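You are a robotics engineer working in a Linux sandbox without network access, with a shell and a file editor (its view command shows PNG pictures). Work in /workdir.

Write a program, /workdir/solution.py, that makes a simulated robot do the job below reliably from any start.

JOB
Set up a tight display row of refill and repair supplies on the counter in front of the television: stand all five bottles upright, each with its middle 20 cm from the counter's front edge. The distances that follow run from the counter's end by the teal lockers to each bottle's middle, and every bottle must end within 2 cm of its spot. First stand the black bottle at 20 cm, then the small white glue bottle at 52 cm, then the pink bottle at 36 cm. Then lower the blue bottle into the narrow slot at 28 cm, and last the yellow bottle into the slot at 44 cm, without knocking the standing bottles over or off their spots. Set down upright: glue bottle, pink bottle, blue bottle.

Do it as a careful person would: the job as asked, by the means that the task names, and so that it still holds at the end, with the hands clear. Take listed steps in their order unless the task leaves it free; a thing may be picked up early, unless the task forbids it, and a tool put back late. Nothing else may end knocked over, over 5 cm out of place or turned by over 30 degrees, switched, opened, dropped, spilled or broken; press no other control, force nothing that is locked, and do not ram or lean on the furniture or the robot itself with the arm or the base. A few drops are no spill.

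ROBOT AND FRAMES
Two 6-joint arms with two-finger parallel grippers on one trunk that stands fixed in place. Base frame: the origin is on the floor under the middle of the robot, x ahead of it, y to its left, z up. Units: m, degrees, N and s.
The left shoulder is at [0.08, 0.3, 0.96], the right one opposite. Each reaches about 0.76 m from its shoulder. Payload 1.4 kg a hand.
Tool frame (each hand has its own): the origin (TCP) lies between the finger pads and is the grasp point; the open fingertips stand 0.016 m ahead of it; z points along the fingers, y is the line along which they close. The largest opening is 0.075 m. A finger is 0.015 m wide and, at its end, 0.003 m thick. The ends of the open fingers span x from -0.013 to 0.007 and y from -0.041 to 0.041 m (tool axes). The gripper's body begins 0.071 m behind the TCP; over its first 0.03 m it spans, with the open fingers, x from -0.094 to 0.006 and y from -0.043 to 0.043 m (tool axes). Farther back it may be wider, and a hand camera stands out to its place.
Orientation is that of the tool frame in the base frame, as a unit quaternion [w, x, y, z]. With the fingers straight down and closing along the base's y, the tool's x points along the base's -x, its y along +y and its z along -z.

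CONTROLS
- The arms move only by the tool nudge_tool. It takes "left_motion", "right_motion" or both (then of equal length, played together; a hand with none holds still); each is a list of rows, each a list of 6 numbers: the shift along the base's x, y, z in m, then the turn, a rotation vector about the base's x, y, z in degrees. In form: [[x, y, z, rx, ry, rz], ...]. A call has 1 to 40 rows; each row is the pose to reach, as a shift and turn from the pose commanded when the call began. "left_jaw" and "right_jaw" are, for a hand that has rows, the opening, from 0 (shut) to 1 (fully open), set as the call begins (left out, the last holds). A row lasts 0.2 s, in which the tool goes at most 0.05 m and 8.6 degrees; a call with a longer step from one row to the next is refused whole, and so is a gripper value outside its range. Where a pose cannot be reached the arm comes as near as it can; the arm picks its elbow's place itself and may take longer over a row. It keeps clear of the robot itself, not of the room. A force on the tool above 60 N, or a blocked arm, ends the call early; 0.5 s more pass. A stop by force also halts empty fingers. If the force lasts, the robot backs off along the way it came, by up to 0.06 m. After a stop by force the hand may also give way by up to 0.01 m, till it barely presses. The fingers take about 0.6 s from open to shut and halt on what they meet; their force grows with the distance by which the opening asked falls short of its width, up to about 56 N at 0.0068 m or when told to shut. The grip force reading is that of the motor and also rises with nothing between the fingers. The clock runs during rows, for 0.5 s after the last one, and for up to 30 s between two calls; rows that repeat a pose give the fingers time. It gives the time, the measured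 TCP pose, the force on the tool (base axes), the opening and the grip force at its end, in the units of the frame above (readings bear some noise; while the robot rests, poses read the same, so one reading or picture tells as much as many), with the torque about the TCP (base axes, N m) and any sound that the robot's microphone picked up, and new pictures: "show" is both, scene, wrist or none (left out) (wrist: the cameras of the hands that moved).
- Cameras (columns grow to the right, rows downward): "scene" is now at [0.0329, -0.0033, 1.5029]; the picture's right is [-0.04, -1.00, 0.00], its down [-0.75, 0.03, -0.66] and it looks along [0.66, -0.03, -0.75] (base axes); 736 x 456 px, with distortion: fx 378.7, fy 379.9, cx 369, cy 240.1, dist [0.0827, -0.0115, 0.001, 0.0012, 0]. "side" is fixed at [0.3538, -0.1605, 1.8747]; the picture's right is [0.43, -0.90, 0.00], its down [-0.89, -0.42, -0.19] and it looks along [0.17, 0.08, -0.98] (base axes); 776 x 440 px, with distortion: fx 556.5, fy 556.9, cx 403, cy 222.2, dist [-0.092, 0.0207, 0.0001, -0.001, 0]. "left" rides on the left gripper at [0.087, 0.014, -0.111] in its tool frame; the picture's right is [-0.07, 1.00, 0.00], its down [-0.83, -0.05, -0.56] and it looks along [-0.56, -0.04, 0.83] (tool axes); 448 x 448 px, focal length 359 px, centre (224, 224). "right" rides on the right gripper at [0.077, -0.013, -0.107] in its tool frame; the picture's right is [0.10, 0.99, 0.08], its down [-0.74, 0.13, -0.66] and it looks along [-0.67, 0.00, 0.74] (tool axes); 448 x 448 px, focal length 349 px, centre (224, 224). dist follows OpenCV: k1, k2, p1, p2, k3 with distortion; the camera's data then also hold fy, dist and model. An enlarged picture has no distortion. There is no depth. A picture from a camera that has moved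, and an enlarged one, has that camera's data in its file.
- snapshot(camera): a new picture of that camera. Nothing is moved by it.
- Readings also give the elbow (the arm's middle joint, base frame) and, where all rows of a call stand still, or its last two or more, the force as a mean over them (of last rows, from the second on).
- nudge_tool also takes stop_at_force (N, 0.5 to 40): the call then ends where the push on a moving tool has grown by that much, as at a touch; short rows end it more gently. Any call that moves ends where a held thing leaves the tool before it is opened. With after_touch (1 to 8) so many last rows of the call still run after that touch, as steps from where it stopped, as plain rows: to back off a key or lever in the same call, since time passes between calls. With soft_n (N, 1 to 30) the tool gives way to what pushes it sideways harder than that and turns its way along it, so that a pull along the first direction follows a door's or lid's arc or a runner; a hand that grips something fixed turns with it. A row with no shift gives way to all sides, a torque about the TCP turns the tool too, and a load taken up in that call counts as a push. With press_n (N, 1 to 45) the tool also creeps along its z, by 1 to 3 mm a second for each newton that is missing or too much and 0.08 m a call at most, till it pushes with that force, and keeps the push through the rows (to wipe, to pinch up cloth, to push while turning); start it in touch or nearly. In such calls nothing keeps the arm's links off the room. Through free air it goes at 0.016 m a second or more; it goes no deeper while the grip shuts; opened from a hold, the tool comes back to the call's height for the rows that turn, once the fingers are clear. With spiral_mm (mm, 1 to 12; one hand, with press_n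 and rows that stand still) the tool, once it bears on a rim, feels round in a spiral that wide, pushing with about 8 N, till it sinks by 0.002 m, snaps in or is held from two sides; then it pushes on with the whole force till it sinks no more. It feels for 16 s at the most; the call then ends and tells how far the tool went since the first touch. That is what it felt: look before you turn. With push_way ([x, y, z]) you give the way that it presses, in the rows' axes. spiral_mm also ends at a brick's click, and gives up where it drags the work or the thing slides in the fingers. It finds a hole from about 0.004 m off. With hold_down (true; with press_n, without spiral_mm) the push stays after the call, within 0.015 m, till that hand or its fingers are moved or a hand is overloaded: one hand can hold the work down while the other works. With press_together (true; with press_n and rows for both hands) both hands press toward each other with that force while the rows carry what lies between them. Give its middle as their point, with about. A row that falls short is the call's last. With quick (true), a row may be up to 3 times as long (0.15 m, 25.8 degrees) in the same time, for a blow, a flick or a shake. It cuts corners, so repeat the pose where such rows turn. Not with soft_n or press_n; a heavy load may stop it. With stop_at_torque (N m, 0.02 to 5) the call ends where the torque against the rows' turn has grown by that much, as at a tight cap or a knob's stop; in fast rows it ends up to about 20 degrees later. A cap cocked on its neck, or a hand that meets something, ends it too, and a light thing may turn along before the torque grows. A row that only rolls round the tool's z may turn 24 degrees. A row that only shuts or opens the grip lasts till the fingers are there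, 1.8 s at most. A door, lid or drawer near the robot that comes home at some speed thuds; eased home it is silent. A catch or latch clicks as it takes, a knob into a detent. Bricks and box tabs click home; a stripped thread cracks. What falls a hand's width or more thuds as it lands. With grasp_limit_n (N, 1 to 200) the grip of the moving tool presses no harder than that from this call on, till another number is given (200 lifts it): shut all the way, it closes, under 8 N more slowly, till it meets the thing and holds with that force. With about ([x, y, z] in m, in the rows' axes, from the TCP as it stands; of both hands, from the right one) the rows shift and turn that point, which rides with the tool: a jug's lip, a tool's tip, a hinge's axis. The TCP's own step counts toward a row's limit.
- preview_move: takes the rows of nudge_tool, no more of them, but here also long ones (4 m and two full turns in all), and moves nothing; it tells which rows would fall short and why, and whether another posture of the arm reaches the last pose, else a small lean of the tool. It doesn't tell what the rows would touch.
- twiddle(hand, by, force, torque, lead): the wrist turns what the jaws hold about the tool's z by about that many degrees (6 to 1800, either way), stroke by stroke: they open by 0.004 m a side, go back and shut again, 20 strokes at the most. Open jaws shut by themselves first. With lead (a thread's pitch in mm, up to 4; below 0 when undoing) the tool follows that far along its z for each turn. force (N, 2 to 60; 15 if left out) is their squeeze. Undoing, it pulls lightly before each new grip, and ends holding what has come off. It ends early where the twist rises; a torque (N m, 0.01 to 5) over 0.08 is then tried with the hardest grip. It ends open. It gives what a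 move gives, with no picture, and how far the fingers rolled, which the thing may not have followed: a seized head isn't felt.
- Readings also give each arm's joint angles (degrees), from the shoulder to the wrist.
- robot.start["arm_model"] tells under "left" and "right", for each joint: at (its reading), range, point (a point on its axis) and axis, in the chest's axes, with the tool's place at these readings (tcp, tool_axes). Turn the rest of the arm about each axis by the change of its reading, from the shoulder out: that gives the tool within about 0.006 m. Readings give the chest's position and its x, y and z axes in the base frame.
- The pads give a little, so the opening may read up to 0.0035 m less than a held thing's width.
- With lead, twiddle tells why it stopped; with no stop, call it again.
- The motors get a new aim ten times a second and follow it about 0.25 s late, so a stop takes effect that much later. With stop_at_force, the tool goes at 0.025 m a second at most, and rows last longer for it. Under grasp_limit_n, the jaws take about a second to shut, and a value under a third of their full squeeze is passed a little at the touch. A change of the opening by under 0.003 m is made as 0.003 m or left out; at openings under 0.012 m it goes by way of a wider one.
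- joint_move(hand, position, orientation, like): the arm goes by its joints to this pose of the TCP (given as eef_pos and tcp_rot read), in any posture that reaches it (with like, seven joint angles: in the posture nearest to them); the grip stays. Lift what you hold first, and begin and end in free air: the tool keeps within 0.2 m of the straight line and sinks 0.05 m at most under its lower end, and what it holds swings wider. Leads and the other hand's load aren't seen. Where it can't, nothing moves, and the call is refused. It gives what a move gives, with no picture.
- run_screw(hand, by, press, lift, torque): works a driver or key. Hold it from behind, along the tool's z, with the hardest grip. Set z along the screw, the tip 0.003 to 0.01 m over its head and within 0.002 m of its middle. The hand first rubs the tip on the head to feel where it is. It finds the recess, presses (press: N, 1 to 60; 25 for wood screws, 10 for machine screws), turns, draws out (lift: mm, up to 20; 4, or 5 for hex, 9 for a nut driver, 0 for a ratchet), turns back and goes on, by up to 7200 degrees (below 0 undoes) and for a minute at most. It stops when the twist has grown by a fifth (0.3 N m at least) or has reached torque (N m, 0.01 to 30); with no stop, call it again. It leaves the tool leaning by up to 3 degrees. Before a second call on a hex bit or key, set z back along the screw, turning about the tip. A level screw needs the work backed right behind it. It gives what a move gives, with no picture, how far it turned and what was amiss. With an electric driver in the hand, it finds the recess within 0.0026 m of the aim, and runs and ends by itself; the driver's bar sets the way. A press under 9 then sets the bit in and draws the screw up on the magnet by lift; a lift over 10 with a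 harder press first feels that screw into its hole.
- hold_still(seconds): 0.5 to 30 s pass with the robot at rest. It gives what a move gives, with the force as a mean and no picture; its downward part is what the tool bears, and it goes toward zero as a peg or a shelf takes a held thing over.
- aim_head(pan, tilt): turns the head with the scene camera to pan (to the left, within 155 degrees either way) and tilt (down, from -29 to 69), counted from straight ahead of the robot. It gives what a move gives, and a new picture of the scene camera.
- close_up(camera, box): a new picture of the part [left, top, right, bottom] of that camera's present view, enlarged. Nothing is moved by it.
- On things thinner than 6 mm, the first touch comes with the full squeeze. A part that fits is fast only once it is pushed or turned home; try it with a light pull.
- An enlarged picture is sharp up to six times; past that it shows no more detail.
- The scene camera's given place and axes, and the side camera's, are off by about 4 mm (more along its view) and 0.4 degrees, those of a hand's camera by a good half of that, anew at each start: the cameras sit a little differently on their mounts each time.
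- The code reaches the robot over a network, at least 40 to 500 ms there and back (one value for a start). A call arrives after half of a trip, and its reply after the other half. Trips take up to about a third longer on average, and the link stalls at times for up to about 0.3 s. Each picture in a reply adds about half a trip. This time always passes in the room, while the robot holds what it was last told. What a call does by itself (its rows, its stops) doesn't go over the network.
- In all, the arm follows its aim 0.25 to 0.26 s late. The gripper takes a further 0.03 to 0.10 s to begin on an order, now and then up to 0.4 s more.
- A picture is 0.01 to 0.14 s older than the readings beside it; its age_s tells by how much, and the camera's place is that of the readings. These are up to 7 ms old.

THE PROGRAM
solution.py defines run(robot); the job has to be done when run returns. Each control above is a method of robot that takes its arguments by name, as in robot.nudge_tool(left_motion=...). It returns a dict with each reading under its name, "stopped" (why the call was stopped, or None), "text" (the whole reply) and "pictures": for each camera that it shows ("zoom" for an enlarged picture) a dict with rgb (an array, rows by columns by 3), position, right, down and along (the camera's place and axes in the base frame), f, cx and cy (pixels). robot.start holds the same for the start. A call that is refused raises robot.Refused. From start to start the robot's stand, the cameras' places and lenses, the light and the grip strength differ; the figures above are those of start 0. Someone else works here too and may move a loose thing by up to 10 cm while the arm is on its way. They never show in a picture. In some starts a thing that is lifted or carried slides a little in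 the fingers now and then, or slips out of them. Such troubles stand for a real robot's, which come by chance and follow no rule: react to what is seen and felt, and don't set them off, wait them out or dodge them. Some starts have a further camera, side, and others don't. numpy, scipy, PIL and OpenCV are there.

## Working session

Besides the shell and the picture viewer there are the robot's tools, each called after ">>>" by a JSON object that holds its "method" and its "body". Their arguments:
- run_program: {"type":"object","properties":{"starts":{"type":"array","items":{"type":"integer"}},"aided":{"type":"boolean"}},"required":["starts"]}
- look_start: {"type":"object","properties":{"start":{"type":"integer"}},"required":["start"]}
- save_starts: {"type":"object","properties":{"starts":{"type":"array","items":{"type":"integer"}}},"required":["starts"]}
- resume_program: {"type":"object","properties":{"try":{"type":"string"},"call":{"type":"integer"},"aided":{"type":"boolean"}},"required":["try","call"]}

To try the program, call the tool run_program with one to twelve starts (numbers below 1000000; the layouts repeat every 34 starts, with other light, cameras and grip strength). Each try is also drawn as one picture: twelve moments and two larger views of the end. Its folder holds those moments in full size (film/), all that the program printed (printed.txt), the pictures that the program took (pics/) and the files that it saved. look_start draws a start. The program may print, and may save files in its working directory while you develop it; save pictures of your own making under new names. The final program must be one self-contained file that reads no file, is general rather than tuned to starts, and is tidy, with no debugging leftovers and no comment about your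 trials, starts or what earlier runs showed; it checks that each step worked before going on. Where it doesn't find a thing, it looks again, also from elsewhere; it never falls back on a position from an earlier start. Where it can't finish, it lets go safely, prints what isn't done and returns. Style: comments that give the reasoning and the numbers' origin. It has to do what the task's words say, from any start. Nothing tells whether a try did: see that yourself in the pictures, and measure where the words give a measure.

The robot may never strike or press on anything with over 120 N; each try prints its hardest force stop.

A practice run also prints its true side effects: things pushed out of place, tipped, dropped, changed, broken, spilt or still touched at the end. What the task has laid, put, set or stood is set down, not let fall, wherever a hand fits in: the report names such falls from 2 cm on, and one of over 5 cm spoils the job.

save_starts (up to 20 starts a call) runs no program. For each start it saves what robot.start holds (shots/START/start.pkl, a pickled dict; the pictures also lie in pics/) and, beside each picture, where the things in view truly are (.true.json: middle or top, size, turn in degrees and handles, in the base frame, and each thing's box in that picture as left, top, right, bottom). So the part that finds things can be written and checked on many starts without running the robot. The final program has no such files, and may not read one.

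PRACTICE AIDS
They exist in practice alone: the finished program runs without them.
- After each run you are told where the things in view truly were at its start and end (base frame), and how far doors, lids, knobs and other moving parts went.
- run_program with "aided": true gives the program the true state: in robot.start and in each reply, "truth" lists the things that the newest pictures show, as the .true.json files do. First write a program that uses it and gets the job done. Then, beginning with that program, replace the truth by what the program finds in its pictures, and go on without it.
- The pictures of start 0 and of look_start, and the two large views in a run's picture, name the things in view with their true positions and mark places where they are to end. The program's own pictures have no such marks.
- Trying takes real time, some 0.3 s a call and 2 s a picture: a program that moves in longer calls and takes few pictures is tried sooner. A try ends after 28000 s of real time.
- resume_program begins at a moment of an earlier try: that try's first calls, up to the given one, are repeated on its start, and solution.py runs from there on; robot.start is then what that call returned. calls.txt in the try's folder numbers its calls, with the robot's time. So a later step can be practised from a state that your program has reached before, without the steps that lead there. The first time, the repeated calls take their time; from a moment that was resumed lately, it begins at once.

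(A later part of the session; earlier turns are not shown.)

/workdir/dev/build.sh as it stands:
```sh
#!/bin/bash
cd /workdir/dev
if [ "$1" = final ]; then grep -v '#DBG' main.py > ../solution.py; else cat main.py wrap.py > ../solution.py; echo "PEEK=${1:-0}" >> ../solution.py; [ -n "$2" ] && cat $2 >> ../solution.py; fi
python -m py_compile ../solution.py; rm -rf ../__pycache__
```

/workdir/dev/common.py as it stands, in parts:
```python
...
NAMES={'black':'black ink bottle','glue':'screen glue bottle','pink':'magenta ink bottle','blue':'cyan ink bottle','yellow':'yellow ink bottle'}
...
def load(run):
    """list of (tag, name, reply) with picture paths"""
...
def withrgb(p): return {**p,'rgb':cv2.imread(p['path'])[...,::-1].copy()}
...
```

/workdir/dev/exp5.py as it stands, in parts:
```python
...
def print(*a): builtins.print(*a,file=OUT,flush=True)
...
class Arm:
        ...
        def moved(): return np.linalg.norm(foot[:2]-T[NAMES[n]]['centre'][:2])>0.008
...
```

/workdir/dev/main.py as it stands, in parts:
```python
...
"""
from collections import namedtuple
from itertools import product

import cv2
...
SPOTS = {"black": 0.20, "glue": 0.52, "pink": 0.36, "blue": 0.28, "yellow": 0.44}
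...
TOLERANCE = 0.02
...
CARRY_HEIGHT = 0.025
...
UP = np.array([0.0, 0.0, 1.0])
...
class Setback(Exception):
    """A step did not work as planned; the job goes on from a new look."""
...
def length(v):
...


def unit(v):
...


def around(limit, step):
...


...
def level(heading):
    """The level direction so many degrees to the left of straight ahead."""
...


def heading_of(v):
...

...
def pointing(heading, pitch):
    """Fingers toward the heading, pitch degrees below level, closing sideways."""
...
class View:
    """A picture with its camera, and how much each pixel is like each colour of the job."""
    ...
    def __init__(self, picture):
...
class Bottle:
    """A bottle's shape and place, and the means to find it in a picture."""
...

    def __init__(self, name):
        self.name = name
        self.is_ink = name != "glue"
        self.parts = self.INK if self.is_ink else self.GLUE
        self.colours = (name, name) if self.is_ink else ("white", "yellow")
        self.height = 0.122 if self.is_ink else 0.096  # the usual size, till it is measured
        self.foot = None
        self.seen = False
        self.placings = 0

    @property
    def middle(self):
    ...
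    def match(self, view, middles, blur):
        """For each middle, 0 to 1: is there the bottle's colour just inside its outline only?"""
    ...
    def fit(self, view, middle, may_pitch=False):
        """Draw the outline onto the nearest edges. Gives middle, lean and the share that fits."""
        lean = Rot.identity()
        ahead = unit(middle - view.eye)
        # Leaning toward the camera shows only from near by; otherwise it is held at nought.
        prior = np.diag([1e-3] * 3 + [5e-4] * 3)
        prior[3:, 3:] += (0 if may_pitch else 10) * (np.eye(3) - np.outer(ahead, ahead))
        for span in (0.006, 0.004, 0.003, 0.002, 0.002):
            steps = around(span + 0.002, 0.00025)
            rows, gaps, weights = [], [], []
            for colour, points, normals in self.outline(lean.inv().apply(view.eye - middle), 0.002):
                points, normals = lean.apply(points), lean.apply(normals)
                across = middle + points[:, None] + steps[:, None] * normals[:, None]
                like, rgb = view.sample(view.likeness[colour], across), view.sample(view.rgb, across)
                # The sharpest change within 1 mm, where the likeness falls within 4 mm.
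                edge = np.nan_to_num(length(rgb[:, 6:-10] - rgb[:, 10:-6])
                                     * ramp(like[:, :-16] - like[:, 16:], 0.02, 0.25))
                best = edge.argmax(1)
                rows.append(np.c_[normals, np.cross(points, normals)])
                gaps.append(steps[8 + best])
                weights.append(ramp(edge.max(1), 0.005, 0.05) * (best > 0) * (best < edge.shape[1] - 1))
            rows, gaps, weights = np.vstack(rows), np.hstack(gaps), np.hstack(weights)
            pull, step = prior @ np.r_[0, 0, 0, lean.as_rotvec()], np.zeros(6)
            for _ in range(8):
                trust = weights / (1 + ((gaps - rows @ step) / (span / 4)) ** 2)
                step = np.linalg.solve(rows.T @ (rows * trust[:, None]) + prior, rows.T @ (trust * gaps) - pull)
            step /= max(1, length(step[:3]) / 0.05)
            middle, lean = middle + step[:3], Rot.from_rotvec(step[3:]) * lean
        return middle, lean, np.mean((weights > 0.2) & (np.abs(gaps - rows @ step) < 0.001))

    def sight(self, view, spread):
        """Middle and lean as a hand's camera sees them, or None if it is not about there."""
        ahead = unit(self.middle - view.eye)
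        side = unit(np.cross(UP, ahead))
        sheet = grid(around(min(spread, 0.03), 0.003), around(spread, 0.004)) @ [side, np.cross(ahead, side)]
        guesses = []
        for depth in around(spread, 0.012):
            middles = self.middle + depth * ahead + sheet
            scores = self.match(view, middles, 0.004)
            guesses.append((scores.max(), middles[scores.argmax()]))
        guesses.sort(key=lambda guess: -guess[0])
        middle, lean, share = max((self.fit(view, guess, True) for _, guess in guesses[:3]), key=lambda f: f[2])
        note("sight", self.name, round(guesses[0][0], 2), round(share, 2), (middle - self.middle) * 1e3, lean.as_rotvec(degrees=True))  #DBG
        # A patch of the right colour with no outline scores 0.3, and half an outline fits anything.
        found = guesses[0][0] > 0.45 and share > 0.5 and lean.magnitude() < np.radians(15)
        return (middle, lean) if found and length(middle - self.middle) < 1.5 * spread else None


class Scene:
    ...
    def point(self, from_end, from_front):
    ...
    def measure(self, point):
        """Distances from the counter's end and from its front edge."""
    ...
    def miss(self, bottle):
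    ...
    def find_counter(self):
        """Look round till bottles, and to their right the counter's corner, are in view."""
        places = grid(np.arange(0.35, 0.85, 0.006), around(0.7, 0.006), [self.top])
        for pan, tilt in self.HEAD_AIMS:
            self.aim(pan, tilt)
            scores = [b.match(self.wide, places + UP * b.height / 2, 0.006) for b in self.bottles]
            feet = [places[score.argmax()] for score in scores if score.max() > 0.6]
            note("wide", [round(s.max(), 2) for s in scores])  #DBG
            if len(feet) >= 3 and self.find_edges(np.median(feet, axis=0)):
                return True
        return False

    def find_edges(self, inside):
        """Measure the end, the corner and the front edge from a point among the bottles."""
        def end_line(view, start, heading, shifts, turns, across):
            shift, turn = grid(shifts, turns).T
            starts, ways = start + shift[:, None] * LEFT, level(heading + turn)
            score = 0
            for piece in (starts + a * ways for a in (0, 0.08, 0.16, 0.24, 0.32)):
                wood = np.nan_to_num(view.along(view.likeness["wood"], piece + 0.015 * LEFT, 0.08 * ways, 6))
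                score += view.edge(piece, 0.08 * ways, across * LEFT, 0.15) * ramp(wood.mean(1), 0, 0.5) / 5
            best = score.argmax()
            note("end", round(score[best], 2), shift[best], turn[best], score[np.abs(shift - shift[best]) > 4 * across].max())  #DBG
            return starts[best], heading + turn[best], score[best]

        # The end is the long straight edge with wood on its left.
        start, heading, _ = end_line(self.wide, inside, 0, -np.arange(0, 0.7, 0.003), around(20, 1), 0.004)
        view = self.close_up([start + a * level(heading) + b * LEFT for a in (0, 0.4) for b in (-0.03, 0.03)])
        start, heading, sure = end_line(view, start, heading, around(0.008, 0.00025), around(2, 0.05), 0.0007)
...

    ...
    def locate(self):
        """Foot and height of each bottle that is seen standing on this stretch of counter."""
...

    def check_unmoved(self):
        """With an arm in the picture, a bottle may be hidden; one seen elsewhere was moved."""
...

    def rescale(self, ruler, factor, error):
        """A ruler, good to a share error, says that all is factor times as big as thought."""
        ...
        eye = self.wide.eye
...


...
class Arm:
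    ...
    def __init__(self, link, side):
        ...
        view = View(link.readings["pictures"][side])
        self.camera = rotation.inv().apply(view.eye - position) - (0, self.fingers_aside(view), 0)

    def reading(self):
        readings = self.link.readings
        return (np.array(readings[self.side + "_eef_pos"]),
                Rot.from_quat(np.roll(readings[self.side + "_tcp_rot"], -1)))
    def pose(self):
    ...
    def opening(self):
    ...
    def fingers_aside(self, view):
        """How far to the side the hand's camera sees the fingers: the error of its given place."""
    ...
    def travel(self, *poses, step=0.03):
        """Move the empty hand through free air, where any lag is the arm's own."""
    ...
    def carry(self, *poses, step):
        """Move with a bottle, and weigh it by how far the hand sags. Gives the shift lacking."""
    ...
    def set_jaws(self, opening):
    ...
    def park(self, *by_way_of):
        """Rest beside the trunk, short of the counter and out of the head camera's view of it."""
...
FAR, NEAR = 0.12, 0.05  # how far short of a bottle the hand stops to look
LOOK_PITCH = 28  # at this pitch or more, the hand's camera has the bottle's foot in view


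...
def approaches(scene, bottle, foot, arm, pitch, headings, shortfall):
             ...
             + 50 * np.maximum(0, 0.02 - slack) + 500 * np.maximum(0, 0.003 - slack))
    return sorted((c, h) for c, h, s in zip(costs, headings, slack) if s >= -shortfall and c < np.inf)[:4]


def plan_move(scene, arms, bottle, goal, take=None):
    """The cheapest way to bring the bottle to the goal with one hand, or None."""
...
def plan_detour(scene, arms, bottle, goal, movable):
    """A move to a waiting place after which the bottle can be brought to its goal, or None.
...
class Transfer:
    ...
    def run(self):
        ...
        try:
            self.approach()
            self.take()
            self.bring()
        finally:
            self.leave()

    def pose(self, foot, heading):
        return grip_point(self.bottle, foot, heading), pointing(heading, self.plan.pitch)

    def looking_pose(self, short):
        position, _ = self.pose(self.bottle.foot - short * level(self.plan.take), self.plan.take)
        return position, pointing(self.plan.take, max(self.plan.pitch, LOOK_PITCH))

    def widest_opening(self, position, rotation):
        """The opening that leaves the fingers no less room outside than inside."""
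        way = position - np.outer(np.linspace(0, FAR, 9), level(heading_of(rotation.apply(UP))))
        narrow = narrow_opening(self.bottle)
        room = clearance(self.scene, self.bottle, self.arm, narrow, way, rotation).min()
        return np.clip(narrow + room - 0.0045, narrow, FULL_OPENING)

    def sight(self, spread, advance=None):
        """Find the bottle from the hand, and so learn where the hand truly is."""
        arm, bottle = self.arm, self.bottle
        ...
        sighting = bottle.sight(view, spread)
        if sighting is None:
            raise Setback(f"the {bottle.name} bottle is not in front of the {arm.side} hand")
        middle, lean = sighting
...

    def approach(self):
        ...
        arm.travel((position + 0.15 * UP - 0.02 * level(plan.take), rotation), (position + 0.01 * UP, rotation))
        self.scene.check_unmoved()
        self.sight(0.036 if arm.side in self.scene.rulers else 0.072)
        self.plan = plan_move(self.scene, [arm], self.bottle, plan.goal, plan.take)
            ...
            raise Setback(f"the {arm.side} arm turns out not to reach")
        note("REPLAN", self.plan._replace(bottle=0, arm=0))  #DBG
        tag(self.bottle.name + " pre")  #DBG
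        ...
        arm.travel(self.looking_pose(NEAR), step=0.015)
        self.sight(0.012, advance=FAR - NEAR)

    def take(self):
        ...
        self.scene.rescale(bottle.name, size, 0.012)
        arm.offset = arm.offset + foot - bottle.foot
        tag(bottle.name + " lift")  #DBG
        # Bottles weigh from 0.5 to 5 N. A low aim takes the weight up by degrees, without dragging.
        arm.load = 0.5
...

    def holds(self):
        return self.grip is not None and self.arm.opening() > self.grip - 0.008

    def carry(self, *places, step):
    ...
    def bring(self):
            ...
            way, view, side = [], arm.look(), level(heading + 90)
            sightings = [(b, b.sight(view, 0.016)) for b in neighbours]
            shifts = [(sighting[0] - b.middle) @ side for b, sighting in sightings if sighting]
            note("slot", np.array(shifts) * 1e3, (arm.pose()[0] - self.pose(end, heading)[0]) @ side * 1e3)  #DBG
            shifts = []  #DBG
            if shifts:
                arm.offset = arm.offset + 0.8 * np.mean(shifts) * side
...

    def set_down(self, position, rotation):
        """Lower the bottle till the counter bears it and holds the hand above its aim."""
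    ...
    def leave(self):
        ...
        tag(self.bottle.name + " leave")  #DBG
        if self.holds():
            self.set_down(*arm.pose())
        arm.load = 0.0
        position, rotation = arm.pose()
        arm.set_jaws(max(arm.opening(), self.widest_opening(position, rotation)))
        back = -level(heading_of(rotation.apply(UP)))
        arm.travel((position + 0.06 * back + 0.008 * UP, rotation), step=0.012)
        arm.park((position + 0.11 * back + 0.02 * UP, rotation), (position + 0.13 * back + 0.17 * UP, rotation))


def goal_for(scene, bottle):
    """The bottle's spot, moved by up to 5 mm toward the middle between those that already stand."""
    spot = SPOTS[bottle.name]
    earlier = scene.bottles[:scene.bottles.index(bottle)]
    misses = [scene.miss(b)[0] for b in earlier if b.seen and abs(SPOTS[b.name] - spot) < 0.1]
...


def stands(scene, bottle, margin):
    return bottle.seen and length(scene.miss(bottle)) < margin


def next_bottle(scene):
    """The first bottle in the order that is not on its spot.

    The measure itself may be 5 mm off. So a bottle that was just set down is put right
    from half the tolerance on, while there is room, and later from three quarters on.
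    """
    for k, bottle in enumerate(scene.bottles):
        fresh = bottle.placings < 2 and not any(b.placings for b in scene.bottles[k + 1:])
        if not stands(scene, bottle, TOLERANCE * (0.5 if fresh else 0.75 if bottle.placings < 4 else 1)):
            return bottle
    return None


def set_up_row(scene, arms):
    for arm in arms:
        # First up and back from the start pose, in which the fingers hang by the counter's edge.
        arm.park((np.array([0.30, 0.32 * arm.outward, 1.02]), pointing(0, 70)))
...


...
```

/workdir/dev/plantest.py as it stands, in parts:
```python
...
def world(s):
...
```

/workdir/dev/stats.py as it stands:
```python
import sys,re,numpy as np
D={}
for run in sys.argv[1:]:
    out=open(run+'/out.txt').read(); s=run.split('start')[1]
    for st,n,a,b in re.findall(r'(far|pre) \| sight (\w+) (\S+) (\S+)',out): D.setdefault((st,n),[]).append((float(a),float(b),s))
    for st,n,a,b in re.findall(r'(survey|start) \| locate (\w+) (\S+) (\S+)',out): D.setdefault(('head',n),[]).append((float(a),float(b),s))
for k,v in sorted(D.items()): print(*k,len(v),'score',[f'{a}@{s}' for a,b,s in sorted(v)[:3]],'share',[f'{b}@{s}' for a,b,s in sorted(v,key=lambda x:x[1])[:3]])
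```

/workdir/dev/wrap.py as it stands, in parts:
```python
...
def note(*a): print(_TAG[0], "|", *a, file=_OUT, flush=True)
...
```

View /workdir/dev/a.png

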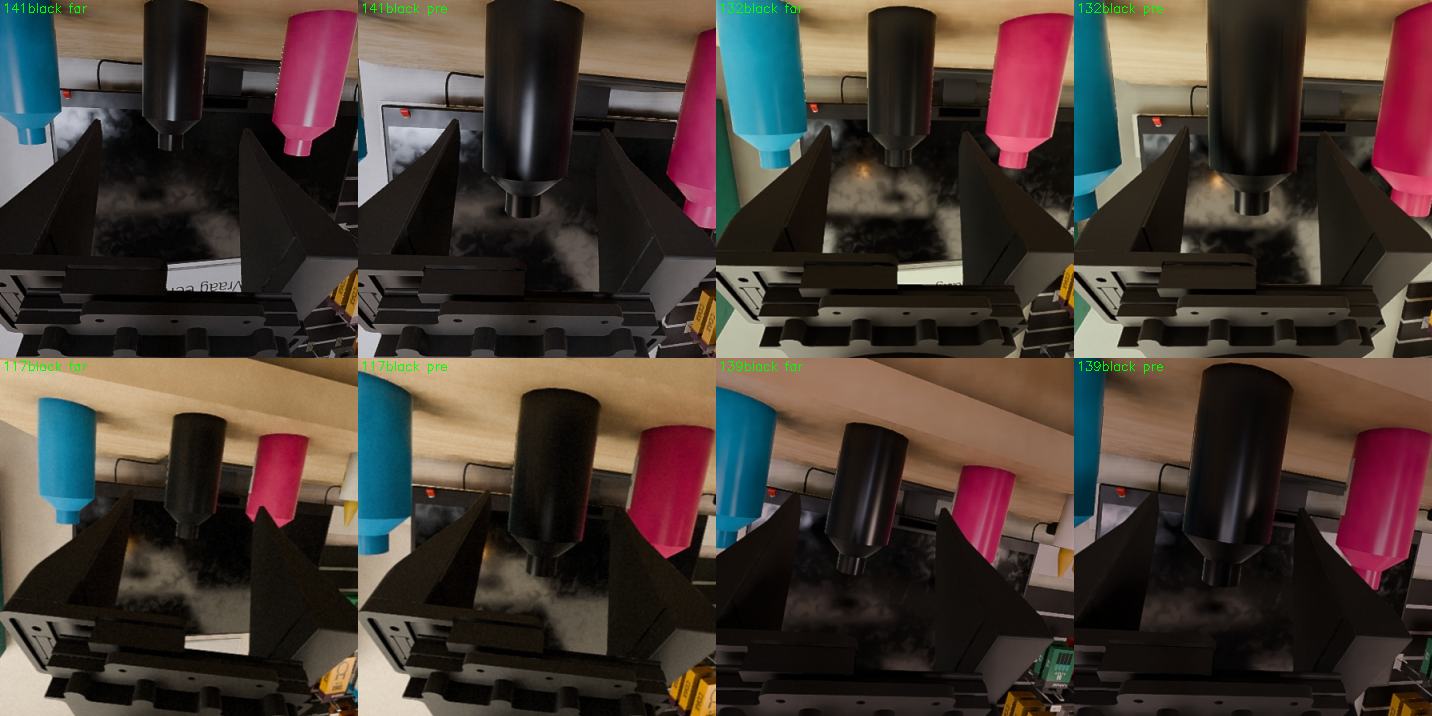

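```bash
cd /workdir/dev && cat > fp.py <<'E'
import sys,re
from common import *
import main
from main import *
N=[];main.note=lambda *a:N.append(a)
F=[[],[]];P=[]
for run in sys.argv[1:]:
    out=open(run+'/out.txt').read(); seen=set()
    for seg in out.split('| PLAN ')[1:]:
        side=seg.split()[1]; m=re.search(r'far \| sight \w+ \S+ \S+ \[(.*?)\]',seg)
        F[side in seen].append(np.array(m.group(1).split(),float)); seen.add(side)
        P.append(np.array(re.search(r'pre \| sight \w+ \S+ \S+ \[(.*?)\]',seg).group(1).split(),float))
for f in F+[P]: f=np.array(f); print(len(f),f.min(0),f.max(0),f.std(0))
R={}
for run in sys.argv[1:]:
    log=load(run);T={};done=set()
    for tag,name,r in log:
        for t in r.get('truth',[]): T[t['name']]=t
        if tag in('black far','glue far','yellow far') and name=='snapshot' and tag not in done:
            done.add(tag); n=tag.split()[0]; V=View(withrgb(list(r['pictures'].values())[0])); b=Bottle(n); t=T[NAMES[n]]; b.height=t['size'][2]
            for d in([0,.075,0],[0,-.075,0]):
                b.foot=np.array(t['centre'])-UP*b.height/2+d; ok=b.sight(V,.036); a=N[-1]
                if length(a[4]/1e3+d)>.04: R.setdefault(n,[]).append((a[2],a[3],ok is not None))
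for n,v in R.items(): v=np.array(v); print(n,len(v),np.sort(v[:,0])[-5:],np.sort(v[:,1])[-5:],v[:,2].sum())
E
python fp.py ../runs/009* ../runs/010* ../runs/011_start133 $(ls -d ../runs/012* | grep -v -E "110|121")
```

```text
48 [-15.9 -16.2 -31.9] [19.7 10.7 34.5] [ 8.4109  5.5067 14.777 ]
114 [-17.1 -16.2  -9.4] [ 9.  11.6 16.4] [5.0175 4.2682 4.0214]
162 [-14.6  -4.7  -4.6] [5.8 4.9 7.1] [2.695  1.7953 2.1685]
black 54 [0.57 0.58 0.59 0.59 0.6 ] [0.5  0.53 0.55 0.56 0.61] 1.0
glue 54 [0.39 0.42 0.42 0.44 0.44] [0.37 0.38 0.38 0.39 0.39] 0.0
yellow 38 [0.23 0.24 0.27 0.28 0.31] [0.19 0.19 0.21 0.22 0.22] 0.0
```

```bash
cd /workdir/dev && cp main.py main_v1.py && python - <<'E'
s=open('main.py').read()
def rep(a,b):
    global s
    assert s.count(a)==1,(s.count(a),a)
    s=s.replace(a,b)
def between(a,b,new):
    global s
    i=s.index(a); j=s.index(b,i); s=s[:i]+new+s[j:]
rep("from collections import namedtuple\n","from collections import namedtuple\nfrom contextlib import suppress\n")
rep('''    def __init__(self, name):
        self.name = name''','''    def __init__(self, name, size=1.0):
        self.name = name''')
rep("self.height = 0.122 if self.is_ink else 0.096  # the usual size, till it is measured","self.height = size * (0.122 if self.is_ink else 0.096)  # a guess, till it is measured")
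rep('''        self.placings = 0
''','''        self.placings = 0
        self.failed_approaches = []  # (arm, heading)
''')
rep("def sight(self, view, spread):","def sight(self, view, spread, least_share=0.5):")
rep("share > 0.5 and lean","share > least_share and lean")
between('''            scores = [b.match(self.wide''','''        return False
''','''            best, feet = 0, []
            for size in (0.88, 1.0, 1.12):
                bottles = [Bottle(name, size) for name in SPOTS]
                scores = np.array([b.match(self.wide, places + UP * b.height / 2, 0.006) for b in bottles])
                note("wide", size, [round(s.max(), 2) for s in scores])  #DBG
                if scores.max(1).sum() > best:
                    best, self.bottles = scores.max(1).sum(), bottles
                    feet = places[scores.argmax(1)[scores.max(1) > 0.6]]
            if len(feet) >= 3 and self.find_edges(feet):
                return True
''')
rep('''    def find_edges(self, inside):
        """Measure the end, the corner and the front edge from a point among the bottles."""''','''    def find_edges(self, feet):
        """Measure the end, the corner and the front edge of the counter on which these feet stand."""''')
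rep('''        # The end is the long straight edge with wood on its left.
        start, heading, _ = end_line(self.wide, inside, 0, -np.arange(0, 0.7, 0.003), around(20, 1), 0.004)''','''        # The end by the lockers is the long straight edge right of the bottles, with wood on its left.
        start = np.array([np.median(feet[:, 0]), feet[:, 1].min(), self.top])
        start, heading, _ = end_line(self.wide, start, 0, -np.arange(0, 0.6, 0.003), around(20, 1), 0.004)''')
between("    def check_unmoved(self):","    def rescale(",'''    def check_unmoved(self, held=None):
        """The bottles seen where they were. An arm may hide some; one seen elsewhere was moved."""
        found = self.locate()
        for bottle, (foot, _) in found.items():
            if bottle.seen and bottle is not held and length(foot - bottle.foot) > 0.008:
                raise Setback(f"the {bottle.name} bottle has moved")
        return list(found)

''')
rep('''        self.camera = rotation.inv().apply(view.eye - position) - (0, self.fingers_aside(view), 0)
''','''        self.camera = rotation.inv().apply(view.eye - position) - (0, self.fingers_aside(view), 0)
        # Degrees below the fingers' direction at which the camera's picture ends.
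        rim = rotation.inv().apply(view.axes[2] - view.axes[1] * view.centre[1] / view.focal[1])
        self.view_below = np.degrees(np.arctan2(rim[0], rim[2]))
''')
rep('''LOOK_PITCH = 28  # at this pitch or more, the hand's camera has the bottle's foot in view
''','')
between("    def looking_pose(self, short):","    def widest_opening(",'''    def looking_pose(self, short):
        """Short of the bottle, and so steep that the hand's camera has its foot well in view."""
        bottle, heading = self.bottle, self.plan.take
        position, _ = self.pose(bottle.foot - short * level(heading), heading)
        toe = bottle.foot - bottle.radius * level(heading)
        for pitch in range(max(self.plan.pitch, 28), 47):  # from 28 on, the camera is clear of the counter
            sight = unit(toe - position - pointing(heading, pitch).apply(self.arm.camera))
            if pitch + self.arm.view_below > np.degrees(np.arcsin(-sight[2])) + 4:
                break
        note("lookpitch", pitch, self.plan.pitch)  #DBG
        return position, pointing(heading, pitch)

''')
rep('''    return sorted((c, h) for c, h, s''','''    if foot is bottle.foot:  # after a failed approach, come from elsewhere
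        costs += sum(2 * (np.abs(headings - h) < 7) for a, h in bottle.failed_approaches if a is arm)
    return sorted((c, h) for c, h, s''')
rep('''            self.approach()
            self.take()
            self.bring()
        finally:''','''            self.approach()
            self.take()
            self.lift()
            self.bring()
        except Setback:
            if self.standing is None:
                self.bottle.failed_approaches.append((self.arm, self.plan.take))
            raise
        finally:''')
rep("def sight(self, spread, advance=None):","def sight(self, spread, limit=np.inf, advance=None):")
rep('''        if sighting is None:
''','''        if sighting is None or length((sighting[0] - bottle.middle)[:2]) > limit:
''')
between("        self.scene.check_unmoved()\n",'''        note("REPLAN"''','''        # Level, the readings are up to 25 mm off. More may be a move that the arm hides from the head.
        trusted = self.bottle in self.scene.check_unmoved() or len(self.bottle.failed_approaches) > 1
        self.sight(0.036 if arm.side in self.scene.rulers else 0.072, limit=np.inf if trusted else 0.027)
        self.plan = plan_move(self.scene, [arm], self.bottle, plan.goal, plan.take) or plan
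        if self.plan is plan:
            raise Setback(f"the {arm.side} arm turns out not to reach")
''')
between('''        tag(bottle.name + " lift")''',"    def holds(self)",'''
    def lift(self):
        """Bottles weigh from 0.5 to 5 N. A low aim takes the weight up by degrees, without dragging."""
        foot, heading = self.bottle.foot, self.plan.take
        tag(self.bottle.name + " lift")  #DBG
        self.arm.load = 0.5
        for _ in range(12):
            if self.carry((foot + 0.012 * UP, heading), step=0.006)[2] < 0.006:
                self.carry((foot + CARRY_HEIGHT * UP, heading), step=0.008)
                return
        raise Setback(f"the {self.bottle.name} bottle does not come up")

''')
rep('''        arm.offset = arm.offset + foot - bottle.foot
''','''        arm.offset = arm.offset + foot - bottle.foot
        self.scene.check_unmoved(held=bottle)
''')
rep("b.sight(view, 0.016))","b.sight(view, 0.016, least_share=0.65))")
rep("            shifts = []  #DBG\n","")
rep("self.sight(0.012, advance","self.sight(0.016, advance")
between("        if self.holds():\n            self.set_down","def goal_for",'''        if self.holds():
            with suppress(Setback):
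                self.set_down(*arm.pose())
        arm.load = 0.0
        position, rotation = arm.pose()
        arm.set_jaws(max(arm.opening(), self.widest_opening(position, rotation)))
        back = -level(heading_of(rotation.apply(UP)))
        for out, up, step in ((0.06, 0.008, 0.012), (0.11, 0.02, 0.03), (0.13, 0.17, 0.03)):
            with suppress(Setback):  # each leg leads farther from whatever stopped the last
                arm.travel((position + out * back + up * UP, rotation), step=step)
        arm.park()


''')
between("def stands(scene","def set_up_row",'''def stands(scene, bottle, margin):
    return bottle.seen and length(scene.miss(bottle)) < margin


def next_bottle(scene):
    """The first bottle in the order that is not on its spot.

    The measure itself may be some 7 mm off. So a bottle whose turn it still is gets put
    right from 7 mm on. Later that would upset the order, and is done only from 15 mm on.
    """
    for k, bottle in enumerate(scene.bottles):
        if not stands(scene, bottle, 0.015 if bottle.placings < 4 else TOLERANCE):
            return bottle
        its_turn = bottle.placings < 3 and not any(b.placings for b in scene.bottles[k + 1:])
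        if its_turn and length(scene.measure(bottle.foot) - goal_for(scene, bottle)) > 0.007:
            return bottle
    return None


''')
open('main.py','w').write(s)
E
cat > mc.py <<'E'
import sys
from plantest import *
from multiprocessing import Pool
mode=sys.argv[1]
def one(a):
    s,k=a; rng=np.random.default_rng(1000*s+k); w=world(s)
    if not w: return None
    sc,arms=w; t0=time.time(); o=[]; worst=0; mv=''
    for arm in arms:
        arm.offset=rng.normal(size=3)*[.009,.006,.015]; arm.twist=Rot.from_rotvec(rng.normal(size=3)*2.3,degrees=True)
    when=rng.integers(5) if mode=='move' else -1
    for i,b in enumerate(sc.bottles):
        if i==when:
            while True:
                f=b.foot+rng.uniform(.04,.1)*level(rng.uniform(0,360.)); m=sc.measure(f)
                if min(m)>.03 and all(length(f-x.foot)>x.radius+b.radius+.01 for x in sc.bottles if x is not b): break
            b.foot=f; mv=f'{b.name} to {np.round(m*1e3)}'
        for _ in range(4):
            goal=goal_for(sc,b); p=plan_move(sc,arms,b,goal)
            if p: break
            d=plan_detour(sc,arms,b,goal,sc.bottles[i:]); o.append('detour '+(d.bottle.name if d else 'none'))
            if not d: break
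            d.bottle.foot=sc.point(*d.goal)
        if not p: return s,k,'FAIL '+b.name,mv,o,[np.round(a.offset*1e3) for a in arms],round(time.time()-t0)
        worst=max(worst,p.cost); b.foot=sc.point(*(goal+rng.normal(size=2)*.003))
    return s,k,'ok',mv,o,round(worst,1),round(time.time()-t0)
if __name__=='__main__':
    R=[r for r in Pool().map(one,[(s,k) for s in range(34) for k in range(int(sys.argv[2]))],1) if r]
    print(len(R),'fails',sum(r[2]!='ok' for r in R),'detours',sum(bool(r[4]) for r in R),'worst costs',np.percentile([r[5] for r in R if r[2]=='ok'],[50,90,99]))
    for r in R:
        if r[2]!='ok': print(*r)
E
nproc; time OMP_NUM_THREADS=1 python mc.py off 8
```

```text
2
240 fails 1 detours 3 worst costs [ 3.3   5.1  15.11]
7 7 FAIL blue  ['detour blue', 'detour none'] [array([23.,  3., 26.]), array([ 3., -1.,  8.])] 5
real	3m4.810s
user	5m55.659s
sys	0m4.936s
```

```bash
cd /workdir/dev && time OMP_NUM_THREADS=1 python mc.py move 10
```

```text
300 fails 1 detours 6 worst costs [ 3.5    6.    16.208]
7 7 FAIL blue blue to [ 65. 143.] ['detour blue', 'detour none'] [array([23.,  3., 26.]), array([ 3., -1.,  8.])] 5
real	3m54.561s
user	7m32.589s
sys	0m5.889s
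```

```bash
cd /workdir/dev && cat > inj.py <<'E'

# fault injection: the program believes the next bottle to be elsewhere, as if it had been moved
_nb=next_bottle; _done=set(); _rng=[None]
def next_bottle(scene):
    b=_nb(scene)
    if _rng[0] is None: _rng[0]=np.random.default_rng(int(abs(scene.corner[1])*1e5))
    if b is not None and b.seen and b.name not in _done:
        _done.add(b.name); rng=_rng[0]
        while True:
            f=b.foot+rng.uniform(.015,.1)*level(rng.uniform(0,360.)); m=scene.measure(f)
            if min(m)>.03 and m[1]<.15 and all(length(f-x.foot)>.085 for x in scene.bottles if x is not b): break
        note("INJECT",b.name,(f-b.foot)*1e3); b.foot=f
    return b
E
./build.sh 0 inj.py
```

```text
(no output)
```

>>> {"method": "run_program", "body": {"starts": [141,162,163,164,165,169], "aided": true}}

```text
start 141: the program ran to its end; ended at 398 s after 188 calls; force stops 0; side effects: none; picture: runs/013_start141/film.png
truly, at the start (base frame, m): black ink bottle middle [0.522, -0.105, 0.947], turned 101.0 degrees; demo counter top top [0.71, 0.807, 0.889], turned -88.0 degrees; screen glue bottle middle [0.517, 0.126, 0.935], turned 101.0 degrees; magenta ink bottle middle [0.497, 0.017, 0.947], turned 107.0 degrees; cyan ink bottle middle [0.549, -0.232, 0.947], turned 111.0 degrees; yellow ink bottle middle [0.509, 0.24, 0.947], turned 84.0 degrees; AA battery pack middle [0.602, 0.508, 0.899], turned -122.0 degrees; demo counter speaker left door middle [0.467, 0.323, 0.477], turned to 0.0 degrees (shut 0.0, open 110.0)
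truly, at the end (base frame, m): black ink bottle middle [0.652, -0.15, 0.947], turned 88.0 degrees; demo counter top top [0.71, 0.807, 0.889], turned -88.0 degrees; screen glue bottle middle [0.643, 0.168, 0.935], turned 117.0 degrees; magenta ink bottle middle [0.646, 0.01, 0.947], turned 110.0 degrees; cyan ink bottle middle [0.652, -0.065, 0.947], turned 110.0 degrees; yellow ink bottle middle [0.65, 0.089, 0.947], turned 60.0 degrees; phone case pack middle [0.54, 0.733, 0.898], turned -142.0 degrees; AA battery pack middle [0.602, 0.508, 0.899], turned -122.0 degrees
truly, parts that move: demo counter speaker left door turns from 0 (shut) to 110 (open) degrees: 0 at the start, 0 to 0 on the way, 0 at the end; television power switch turns from 0 (shut) to 50 (open) degrees: -0 at the start, -0 to -0 on the way, -0 at the end; media box power switch turns from 0 (shut) to 50 (open) degrees: 0 at the start, 0 to 0 on the way, 0 at the end; media box next channel key slides from 0 (shut) to 2 (open) mm: -0 at the start, -0 to -0 on the way, -0 at the end
Looking again: the black bottle has moved.
Looking again: the black bottle is not in front of the right hand.
Looking again: the glue bottle has moved.
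Looking again: the pink bottle has moved.
Looking again: the blue bottle has moved.
Looking again: the yellow bottle has moved.
All five bottles stand on their spots.

start 162: the program ran to its end; ended at 330 s after 157 calls; force stops 0; side effects: none; picture: runs/013_start162/film.png
truly, at the start (base frame, m): black ink bottle middle [0.548, -0.187, 0.948], turned 97.0 degrees; demo counter top top [0.819, 0.714, 0.888], turned -93.0 degrees; screen glue bottle middle [0.547, 0.068, 0.935], turned 70.0 degrees; magenta ink bottle middle [0.553, -0.058, 0.948], turned 100.0 degrees; cyan ink bottle middle [0.551, -0.313, 0.948], turned 89.0 degrees; yellow ink bottle middle [0.567, 0.171, 0.948], turned 73.0 degrees; AA battery pack middle [0.676, 0.447, 0.898], turned -114.0 degrees; demo counter speaker left door middle [0.532, 0.254, 0.476], turned to 0.0 degrees (shut 0.0, open 110.0); demo counter speaker right door middle [0.506, -0.194, 0.476], turned to 0.0 degrees (shut 0.0, open 110.0)
truly, at the end (base frame, m): black ink bottle middle [0.676, -0.224, 0.948], turned 74.0 degrees; demo counter top top [0.819, 0.714, 0.888], turned -93.0 degrees; screen glue bottle middle [0.694, 0.085, 0.935], turned 83.0 degrees; magenta ink bottle middle [0.685, -0.07, 0.948], turned 106.0 degrees; cyan ink bottle middle [0.68, -0.144, 0.948], turned 92.0 degrees; yellow ink bottle middle [0.685, 0.001, 0.948], turned 63.0 degrees; AA battery pack middle [0.676, 0.447, 0.898], turned -114.0 degrees
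truly, parts that move: demo counter speaker left door turns from 0 (shut) to 110 (open) degrees: 0 at the start, 0 to 0 on the way, 0 at the end; demo counter speaker right door turns from 0 (shut) to 110 (open) degrees: 0 at the start, 0 to 0 on the way, 0 at the end; television power switch turns from 0 (shut) to 50 (open) degrees: -0 at the start, -0 to -0 on the way, -0 at the end; media box power switch turns from 0 (shut) to 50 (open) degrees: 0 at the start, 0 to 0 on the way, 0 at the end
Looking again: the black bottle has moved.
Looking again: the glue bottle has moved.
Looking again: the pink bottle has moved.
Looking again: the blue bottle is not in front of the right hand.
Looking again: the yellow bottle has moved.
All five bottles stand on their spots.

start 163: the program ran to its end; ended at 358 s after 184 calls; force stops 0; side effects: none; picture: runs/013_start163/film.png
truly, at the start (base frame, m): black ink bottle middle [0.542, -0.098, 0.937], turned 101.0 degrees; demo counter top top [0.834, 0.787, 0.872], turned -94.0 degrees; screen glue bottle middle [0.564, 0.131, 0.924], turned 102.0 degrees; magenta ink bottle middle [0.544, 0.008, 0.937], turned 81.0 degrees; cyan ink bottle middle [0.563, -0.227, 0.937], turned 105.0 degrees; yellow ink bottle middle [0.582, 0.239, 0.937], turned 93.0 degrees
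truly, at the end (base frame, m): black ink bottle middle [0.685, -0.154, 0.937], turned 75.0 degrees; demo counter top top [0.834, 0.787, 0.872], turned -94.0 degrees; screen glue bottle middle [0.7, 0.161, 0.924], turned 134.0 degrees; magenta ink bottle middle [0.689, 0.005, 0.937], turned 89.0 degrees; cyan ink bottle middle [0.683, -0.074, 0.937], turned 107.0 degrees; yellow ink bottle middle [0.703, 0.083, 0.937], turned 69.0 degrees; AA battery pack middle [0.628, 0.543, 0.882], turned -161.0 degrees
truly, parts that move: television power switch turns from 0 (shut) to 50 (open) degrees: -0 at the start, -0 to -0 on the way, -0 at the end; media box power switch turns from 0 (shut) to 50 (open) degrees: 0 at the start, 0 to 0 on the way, 0 at the end
Looking again: the black bottle has moved.
Looking again: the glue bottle has moved.
Looking again: the pink bottle has moved.
Looking again: the blue bottle is not in front of the right hand.
Looking again: the yellow bottle is not in front of the left hand.
All five bottles stand on their spots.

start 164: the program ran to its end; ended at 343 s after 181 calls; force stops 0; side effects: none; picture: runs/013_start164/film.png
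truly, at the start (base frame, m): black ink bottle middle [0.54, -0.202, 0.931], turned 94.0 degrees; screen glue bottle middle [0.538, 0.026, 0.919], turned 81.0 degrees; magenta ink bottle middle [0.535, -0.093, 0.931], turned 81.0 degrees; cyan ink bottle middle [0.541, -0.327, 0.931], turned 89.0 degrees; yellow ink bottle middle [0.548, 0.161, 0.931], turned 93.0 degrees; AA battery pack middle [0.649, 0.4, 0.882], turned -136.0 degrees; demo counter speaker right door middle [0.501, -0.222, 0.46], turned to 0.0 degrees (shut 0.0, open 110.0); demo counter speaker left door middle [0.504, 0.227, 0.46], turned to 0.0 degrees (shut 0.0, open 110.0)
truly, at the end (base frame, m): black ink bottle middle [0.669, -0.248, 0.931], turned 66.0 degrees; demo counter top top [0.768, 0.701, 0.872], turned -90.0 degrees; screen glue bottle middle [0.674, 0.081, 0.919], turned 113.0 degrees; magenta ink bottle middle [0.671, -0.087, 0.931], turned 69.0 degrees; cyan ink bottle middle [0.671, -0.168, 0.931], turned 83.0 degrees; yellow ink bottle middle [0.675, 0.001, 0.931], turned 87.0 degrees; phone case pack middle [0.609, 0.689, 0.881], turned -74.0 degrees; AA battery pack middle [0.649, 0.4, 0.882], turned -136.0 degrees
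truly, parts that move: demo counter speaker right door turns from 0 (shut) to 110 (open) degrees: 0 at the start, 0 to 0 on the way, 0 at the end; demo counter speaker left door turns from 0 (shut) to 110 (open) degrees: 0 at the start, 0 to 0 on the way, 0 at the end; television power switch turns from 0 (shut) to 50 (open) degrees: -0 at the start, -0 to -0 on the way, -0 at the end; media box power switch turns from 0 (shut) to 50 (open) degrees: 0 at the start, 0 to 0 on the way, 0 at the end; media box next channel key slides from 0 (shut) to 2 (open) mm: -0 at the start, -0 to -0 on the way, -0 at the end
Looking again: the black bottle has moved.
Looking again: the glue bottle has moved.
Looking again: the pink bottle has moved.
Looking again: the blue bottle has moved.
Looking again: the yellow bottle has moved.
All five bottles stand on their spots.

start 165: the program ran to its end; ended at 332 s after 158 calls; force stops 0; side effects: none; picture: runs/013_start165/film.png
truly, at the start (base frame, m): black ink bottle middle [0.543, -0.051, 0.946], turned 106.0 degrees; demo counter top top [0.723, 0.859, 0.888], turned -87.0 degrees; screen glue bottle middle [0.51, 0.174, 0.934], turned 81.0 degrees; magenta ink bottle middle [0.54, 0.067, 0.946], turned 97.0 degrees; cyan ink bottle middle [0.565, -0.167, 0.946], turned 90.0 degrees; yellow ink bottle middle [0.528, 0.291, 0.946], turned 90.0 degrees; AA battery pack middle [0.607, 0.564, 0.898], turned -50.0 degrees; demo counter speaker left door middle [0.485, 0.372, 0.476], turned to 0.0 degrees (shut 0.0, open 110.0)
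truly, at the end (base frame, m): black ink bottle middle [0.679, -0.09, 0.946], turned 74.0 degrees; demo counter top top [0.723, 0.859, 0.888], turned -87.0 degrees; screen glue bottle middle [0.665, 0.229, 0.934], turned 99.0 degrees; magenta ink bottle middle [0.669, 0.067, 0.946], turned 106.0 degrees; cyan ink bottle middle [0.668, -0.014, 0.946], turned 123.0 degrees; yellow ink bottle middle [0.663, 0.149, 0.946], turned 73.0 degrees; AA battery pack middle [0.607, 0.564, 0.898], turned -50.0 degrees; phone case pack middle [0.621, 0.783, 0.897], turned 57.0 degrees
truly, parts that move: demo counter speaker left door turns from 0 (shut) to 110 (open) degrees: 0 at the start, 0 to 0 on the way, 0 at the end; television power switch turns from 0 (shut) to 50 (open) degrees: -0 at the start, -0 to -0 on the way, -0 at the end; media box power switch turns from 0 (shut) to 50 (open) degrees: 0 at the start, 0 to 0 on the way, 0 at the end; media box next channel key slides from 0 (shut) to 2 (open) mm: -0 at the start, -0 to -0 on the way, -0 at the end
Looking again: the black bottle is not in front of the right hand.
Looking again: the glue bottle has moved.
Looking again: the pink bottle has moved.
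Looking again: the blue bottle has moved.
Looking again: the yellow bottle is not in front of the left hand.
All five bottles stand on their spots.

start 169: the program ran to its end; ended at 391 s after 181 calls; force stops 0; side effects: none; picture: runs/013_start169/film.png
truly, at the start (base frame, m): black ink bottle middle [0.546, -0.175, 0.938], turned 72.0 degrees; demo counter top top [0.821, 0.71, 0.878], turned -93.0 degrees; screen glue bottle middle [0.544, 0.047, 0.925], turned 74.0 degrees; magenta ink bottle middle [0.54, -0.072, 0.938], turned 98.0 degrees; cyan ink bottle middle [0.554, -0.316, 0.938], turned 70.0 degrees; yellow ink bottle middle [0.579, 0.186, 0.938], turned 70.0 degrees; AA battery pack middle [0.653, 0.462, 0.888], turned -120.0 degrees; demo counter speaker left door middle [0.534, 0.25, 0.466], turned to 0.0 degrees (shut 0.0, open 110.0); demo counter speaker right door middle [0.509, -0.198, 0.466], turned to 0.0 degrees (shut 0.0, open 110.0)
truly, at the end (base frame, m): black ink bottle middle [0.678, -0.239, 0.938], turned 45.0 degrees; demo counter top top [0.821, 0.71, 0.878], turned -93.0 degrees; screen glue bottle middle [0.696, 0.083, 0.925], turned 92.0 degrees; magenta ink bottle middle [0.686, -0.076, 0.938], turned 104.0 degrees; cyan ink bottle middle [0.682, -0.154, 0.938], turned 65.0 degrees; yellow ink bottle middle [0.69, 0.001, 0.938], turned 67.0 degrees
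truly, parts that move: demo counter speaker left door turns from 0 (shut) to 110 (open) degrees: 0 at the start, 0 to 0 on the way, 0 at the end; demo counter speaker right door turns from 0 (shut) to 110 (open) degrees: 0 at the start, 0 to 0 on the way, 0 at the end; television power switch turns from 0 (shut) to 50 (open) degrees: -0 at the start, -0 to -0 on the way, -0 at the end; media box power switch turns from 0 (shut) to 50 (open) degrees: 0 at the start, 0 to 0 on the way, 0 at the end; media box next channel key slides from 0 (shut) to 2 (open) mm: -0 at the start, -0 to -0 on the way, -0 at the end
Looking again: the black bottle has moved.
Looking again: the glue bottle is not in front of the left hand.
Looking again: the pink bottle is not in front of the right hand.
Looking again: the blue bottle has moved.
Looking again: the yellow bottle is not in front of the left hand.
All five bottles stand on their spots.
```

```bash
cd /workdir/dev && python ev.py ../runs/013* | cut -c1-175; python stats.py ../runs/013* | grep -E "black|head"; grep -E "black (far|pre) \| (sight|lookp|offset)|INJECT black|SETBACK the black" ../runs/013_start141/out.txt; grep -h lookpitch ../runs/013*/out.txt | awk '{print $2, $5-$6}' | sort | uniq -c | sort -k2,2 -k3,3n | tr '\n' ';' | tr -s ' '; echo; grep -h cpu ../runs/013*/out.txt; grep -h "pre | sight" ../runs/013*/out.txt | sed 's/.*[0-9] \[\([^]]*\)\].*/\1/' | sort -n | sed -n '1,3p;$p'
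```

```text
 141 L5   -4, -1  -6,  1  -4, -1   0,  2  -6,  5 max  7.8 tilt 2,1,2,2,2 meas.err -1,0 -1,0 blaR blaR blaR gluL gluL pinR pinL bluR bluR yelL yelL yelL black leave | SETBACK t
 162 L26   5,  1  -5,  1  -0,  1   5,  0  -9, -3 max 10.0 tilt 1,1,2,2,2 meas.err -2,-3 -6,-4 blaR blaR gluL gluL pinR pinR bluR bluR yelL yelL black leave | SETBACK the black
 163 L27   1,  6  -4, -1  -0, -1   1, -1  -1,  8 max  7.9 tilt 2,1,1,1,2 meas.err 1,3 3,1 blaR blaR blaR gluL gluL pinL pinL bluR bluR yelL yelL black leave | SETBACK the blac
 164 L28   0, -2   9,  1   1, -1   0, -0   9,  2 max  9.6 tilt 2,1,2,2,2 meas.err 1,3 5,2 blaR blaR blaR gluL gluL pinR pinR bluR bluR yelL yelL black leave | SETBACK the blac
 165 L29   4,  4   3,  4   1,  1   0, -3   3, -1 max  5.7 tilt 2,1,2,2,2 meas.err -0,1 -2,-0 blaR blaR gluL gluL pinL pinL bluL bluL yelL yelL black leave | SETBACK the black 
 169 L33  -5,  0  -3,  0  -2, -1  -0, -1  -5, -1 max  5.5 tilt 2,2,2,2,2 meas.err -1,-3 -3,-5 blaR blaR gluL gluL gluL pinR pinR bluR bluR yelL yelL black leave | SETBACK the 
mean [[0.1, 1.5], [-1.0, 1.1], [-0.8, -0.3], [1.1, -0.6], [-1.5, 1.7]] sd [[4.0, 2.8], [5.5, 1.5], [2.0, 0.9], [2.0, 1.7], [6.2, 3.9]]
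far black 10 score ['0.58@141', '0.64@164', '0.66@169'] share ['0.5@141', '0.59@164', '0.6@141']
head black 71 score ['0.83@163', '0.92@163', '0.93@163'] share ['0.77@164', '0.77@169', '0.78@163']
head blue 71 score ['0.92@163', '0.99@164', '0.99@169'] share ['0.74@165', '0.75@165', '0.76@165']
head glue 71 score ['0.88@165', '0.91@165', '0.91@165'] share ['0.83@165', '0.85@165', '0.86@165']
head pink 71 score ['0.98@162', '0.98@162', '0.98@141'] share ['0.72@163', '0.73@163', '0.76@162']
head yellow 71 score ['0.94@162', '0.97@162', '0.97@162'] share ['0.78@169', '0.79@169', '0.79@169']
pre black 8 score ['0.67@164', '0.7@169', '0.72@165'] share ['0.65@165', '0.65@169', '0.72@162']
start | INJECT black [29.6 43.4  0. ]
black leave | SETBACK the black bottle has moved
black far | sight black 0.58 0.5 [  8.7   5.  -16.2] [-1.3  3.1 -0.1]
black leave | SETBACK the black bottle is not in front of the right hand
black far | sight black 0.69 0.6 [  6.    1.8 -13. ] [-1.5  1.4  0.5]
black far | offset [1.2 4.8 1.6] [-0.9  0.8  0.3]
black pre | lookpitch 46 31
black pre | sight black 0.81 0.76 [-7.7  0.1  6. ] [-0.2  2.  -0.5]
black pre | offset [-0.9  1.9 -0.3] [-1.   2.   1.5]
 8 pre 0; 8 pre 3; 8 pre 6; 1 pre 8; 2 pre 9; 1 pre 11; 1 pre 13; 1 pre 15; 1 pre 17; 1 pre 18; 1 pre 20; 1 pre 26; 4 | 19; 35 | 22; 9 | 25; 1 | 28; 9 | 31; 6 | 34; 1 | 37;
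survey | cpu 49.488365738
survey | cpu 43.174481675
survey | cpu 48.672087039
survey | cpu 46.580756848
survey | cpu 43.4233417
survey | cpu 46.681904047
-10.   -3.1   0.8
-8.8 -2.1 -1.9
-7.7  0.1  6. 
 5.2 -1.6 -3.1
```

```bash
cd /workdir/dev && python - <<'E'
s=open('main.py').read()
def rep(a,b):
    global s
    assert s.count(a)==1,(s.count(a),a)
    s=s.replace(a,b)
rep("rows, gaps, weights = [], [], []","rows, gaps, weights, blends = [], [], [], []")
rep('''            rows, gaps, weights = np.vstack''','''                blends.append(~(like[:, -1] < 0.7))
            rows, gaps, weights = np.vstack''')
rep('''        return middle, lean, np.mean((weights > 0.2) & (np.abs(gaps - rows @ step) < 0.001))
''','''        # Outside the picture or against its own colour, a missing outline counts half as much.
        fits = (weights > 0.2) & (np.abs(gaps - rows @ step) < 0.001)
        self.dbg = getattr(self, "dbg", []) + [(fits.mean(), (np.hstack(blends) & ~fits).mean(), middle, lean)]  #DBG
        return middle, lean, fits.mean() / (1 - 0.5 * np.mean(np.hstack(blends) & ~fits))
''')
rep('''for pitch in range(max(self.plan.pitch, 28), 47):  # from 28 on, the camera is clear of the counter''','''for pitch in np.maximum(self.plan.pitch, range(28, 38)):  # from 28 on, the camera clears the counter''')
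open('main.py','w').write(s)
E
cat > fp2.py <<'E'
import sys,re
from common import *
import main
from main import *
N=[];main.note=lambda *a:N.append(a)
R={0:[],1:[]}
for run in sys.argv[1:]:
    log=load(run);T={}
    for tag,name,r in log:
        for t in r.get('truth',[]): T[t['name']]=t
        if tag in('black far','black pre') and name=='snapshot':
            n=tag.split()[0]; V=View(withrgb(list(r['pictures'].values())[0])); b=Bottle(n); t=T[NAMES[n]]; b.height=t['size'][2]
            for d in([0,0,0],[0,.075,0],[0,-.075,0]):
                b.dbg=[]; b.foot=np.array(t['centre'])-UP*b.height/2+d; ok=b.sight(V,.036,0); a=N[-1]
                f=max(b.dbg,key=lambda f:f[0]/(1-.5*f[1]))
                true=length(a[4]/1e3+d)<.045
                if ok and (not true or not any(d)): R[int(true)].append((a[2],a[3],f[0],f[1],np.degrees(f[3].magnitude())))
for k,v in R.items():
    v=np.array(sorted(v,key=lambda x:x[1])); print(k,len(v),v[:,4].max()); print(v[:7].round(2))
E
python fp2.py ../runs/009* ../runs/010* ../runs/011_start133 $(ls -d ../runs/012* | grep -v -E "110|121") ../runs/013*
```

```text
0 37 4.762346572459333
[[0.45 0.34 0.25 0.5  0.61]
 [0.52 0.4  0.29 0.55 1.92]
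 [0.51 0.41 0.32 0.47 0.71]
 [0.47 0.42 0.29 0.6  1.31]
 [0.47 0.43 0.29 0.65 0.88]
 [0.45 0.44 0.33 0.51 2.07]
 [0.49 0.45 0.39 0.26 0.78]]
1 76 5.504535910176102
[[0.68 0.66 0.54 0.36 4.22]
 [0.58 0.68 0.51 0.48 3.02]
 [0.65 0.69 0.59 0.29 2.03]
 [0.6  0.71 0.57 0.39 3.71]
 [0.64 0.72 0.56 0.44 3.88]
 [0.68 0.73 0.58 0.42 1.68]
 [0.6  0.73 0.57 0.42 3.47]]
```

```bash
cd /workdir/dev && sed -i 's/print(v\[:7\].round(2))/print((v[:0] if k else v[-8:]).round(2))/' fp2.py && python fp2.py ../runs/009* ../runs/010* ../runs/011_start133 $(ls -d ../runs/012* | grep -v -E "110|121") ../runs/013*
```

```text
0 37 4.762346572459333
[[0.56 0.58 0.44 0.5  4.76]
 [0.54 0.58 0.44 0.48 2.03]
 [0.52 0.59 0.49 0.34 0.48]
 [0.61 0.59 0.45 0.47 1.24]
 [0.59 0.6  0.45 0.49 1.52]
 [0.52 0.61 0.56 0.19 3.24]
 [0.48 0.62 0.5  0.39 3.28]
 [0.59 0.66 0.5  0.48 3.78]]
1 76 5.504535910176102
[]
```

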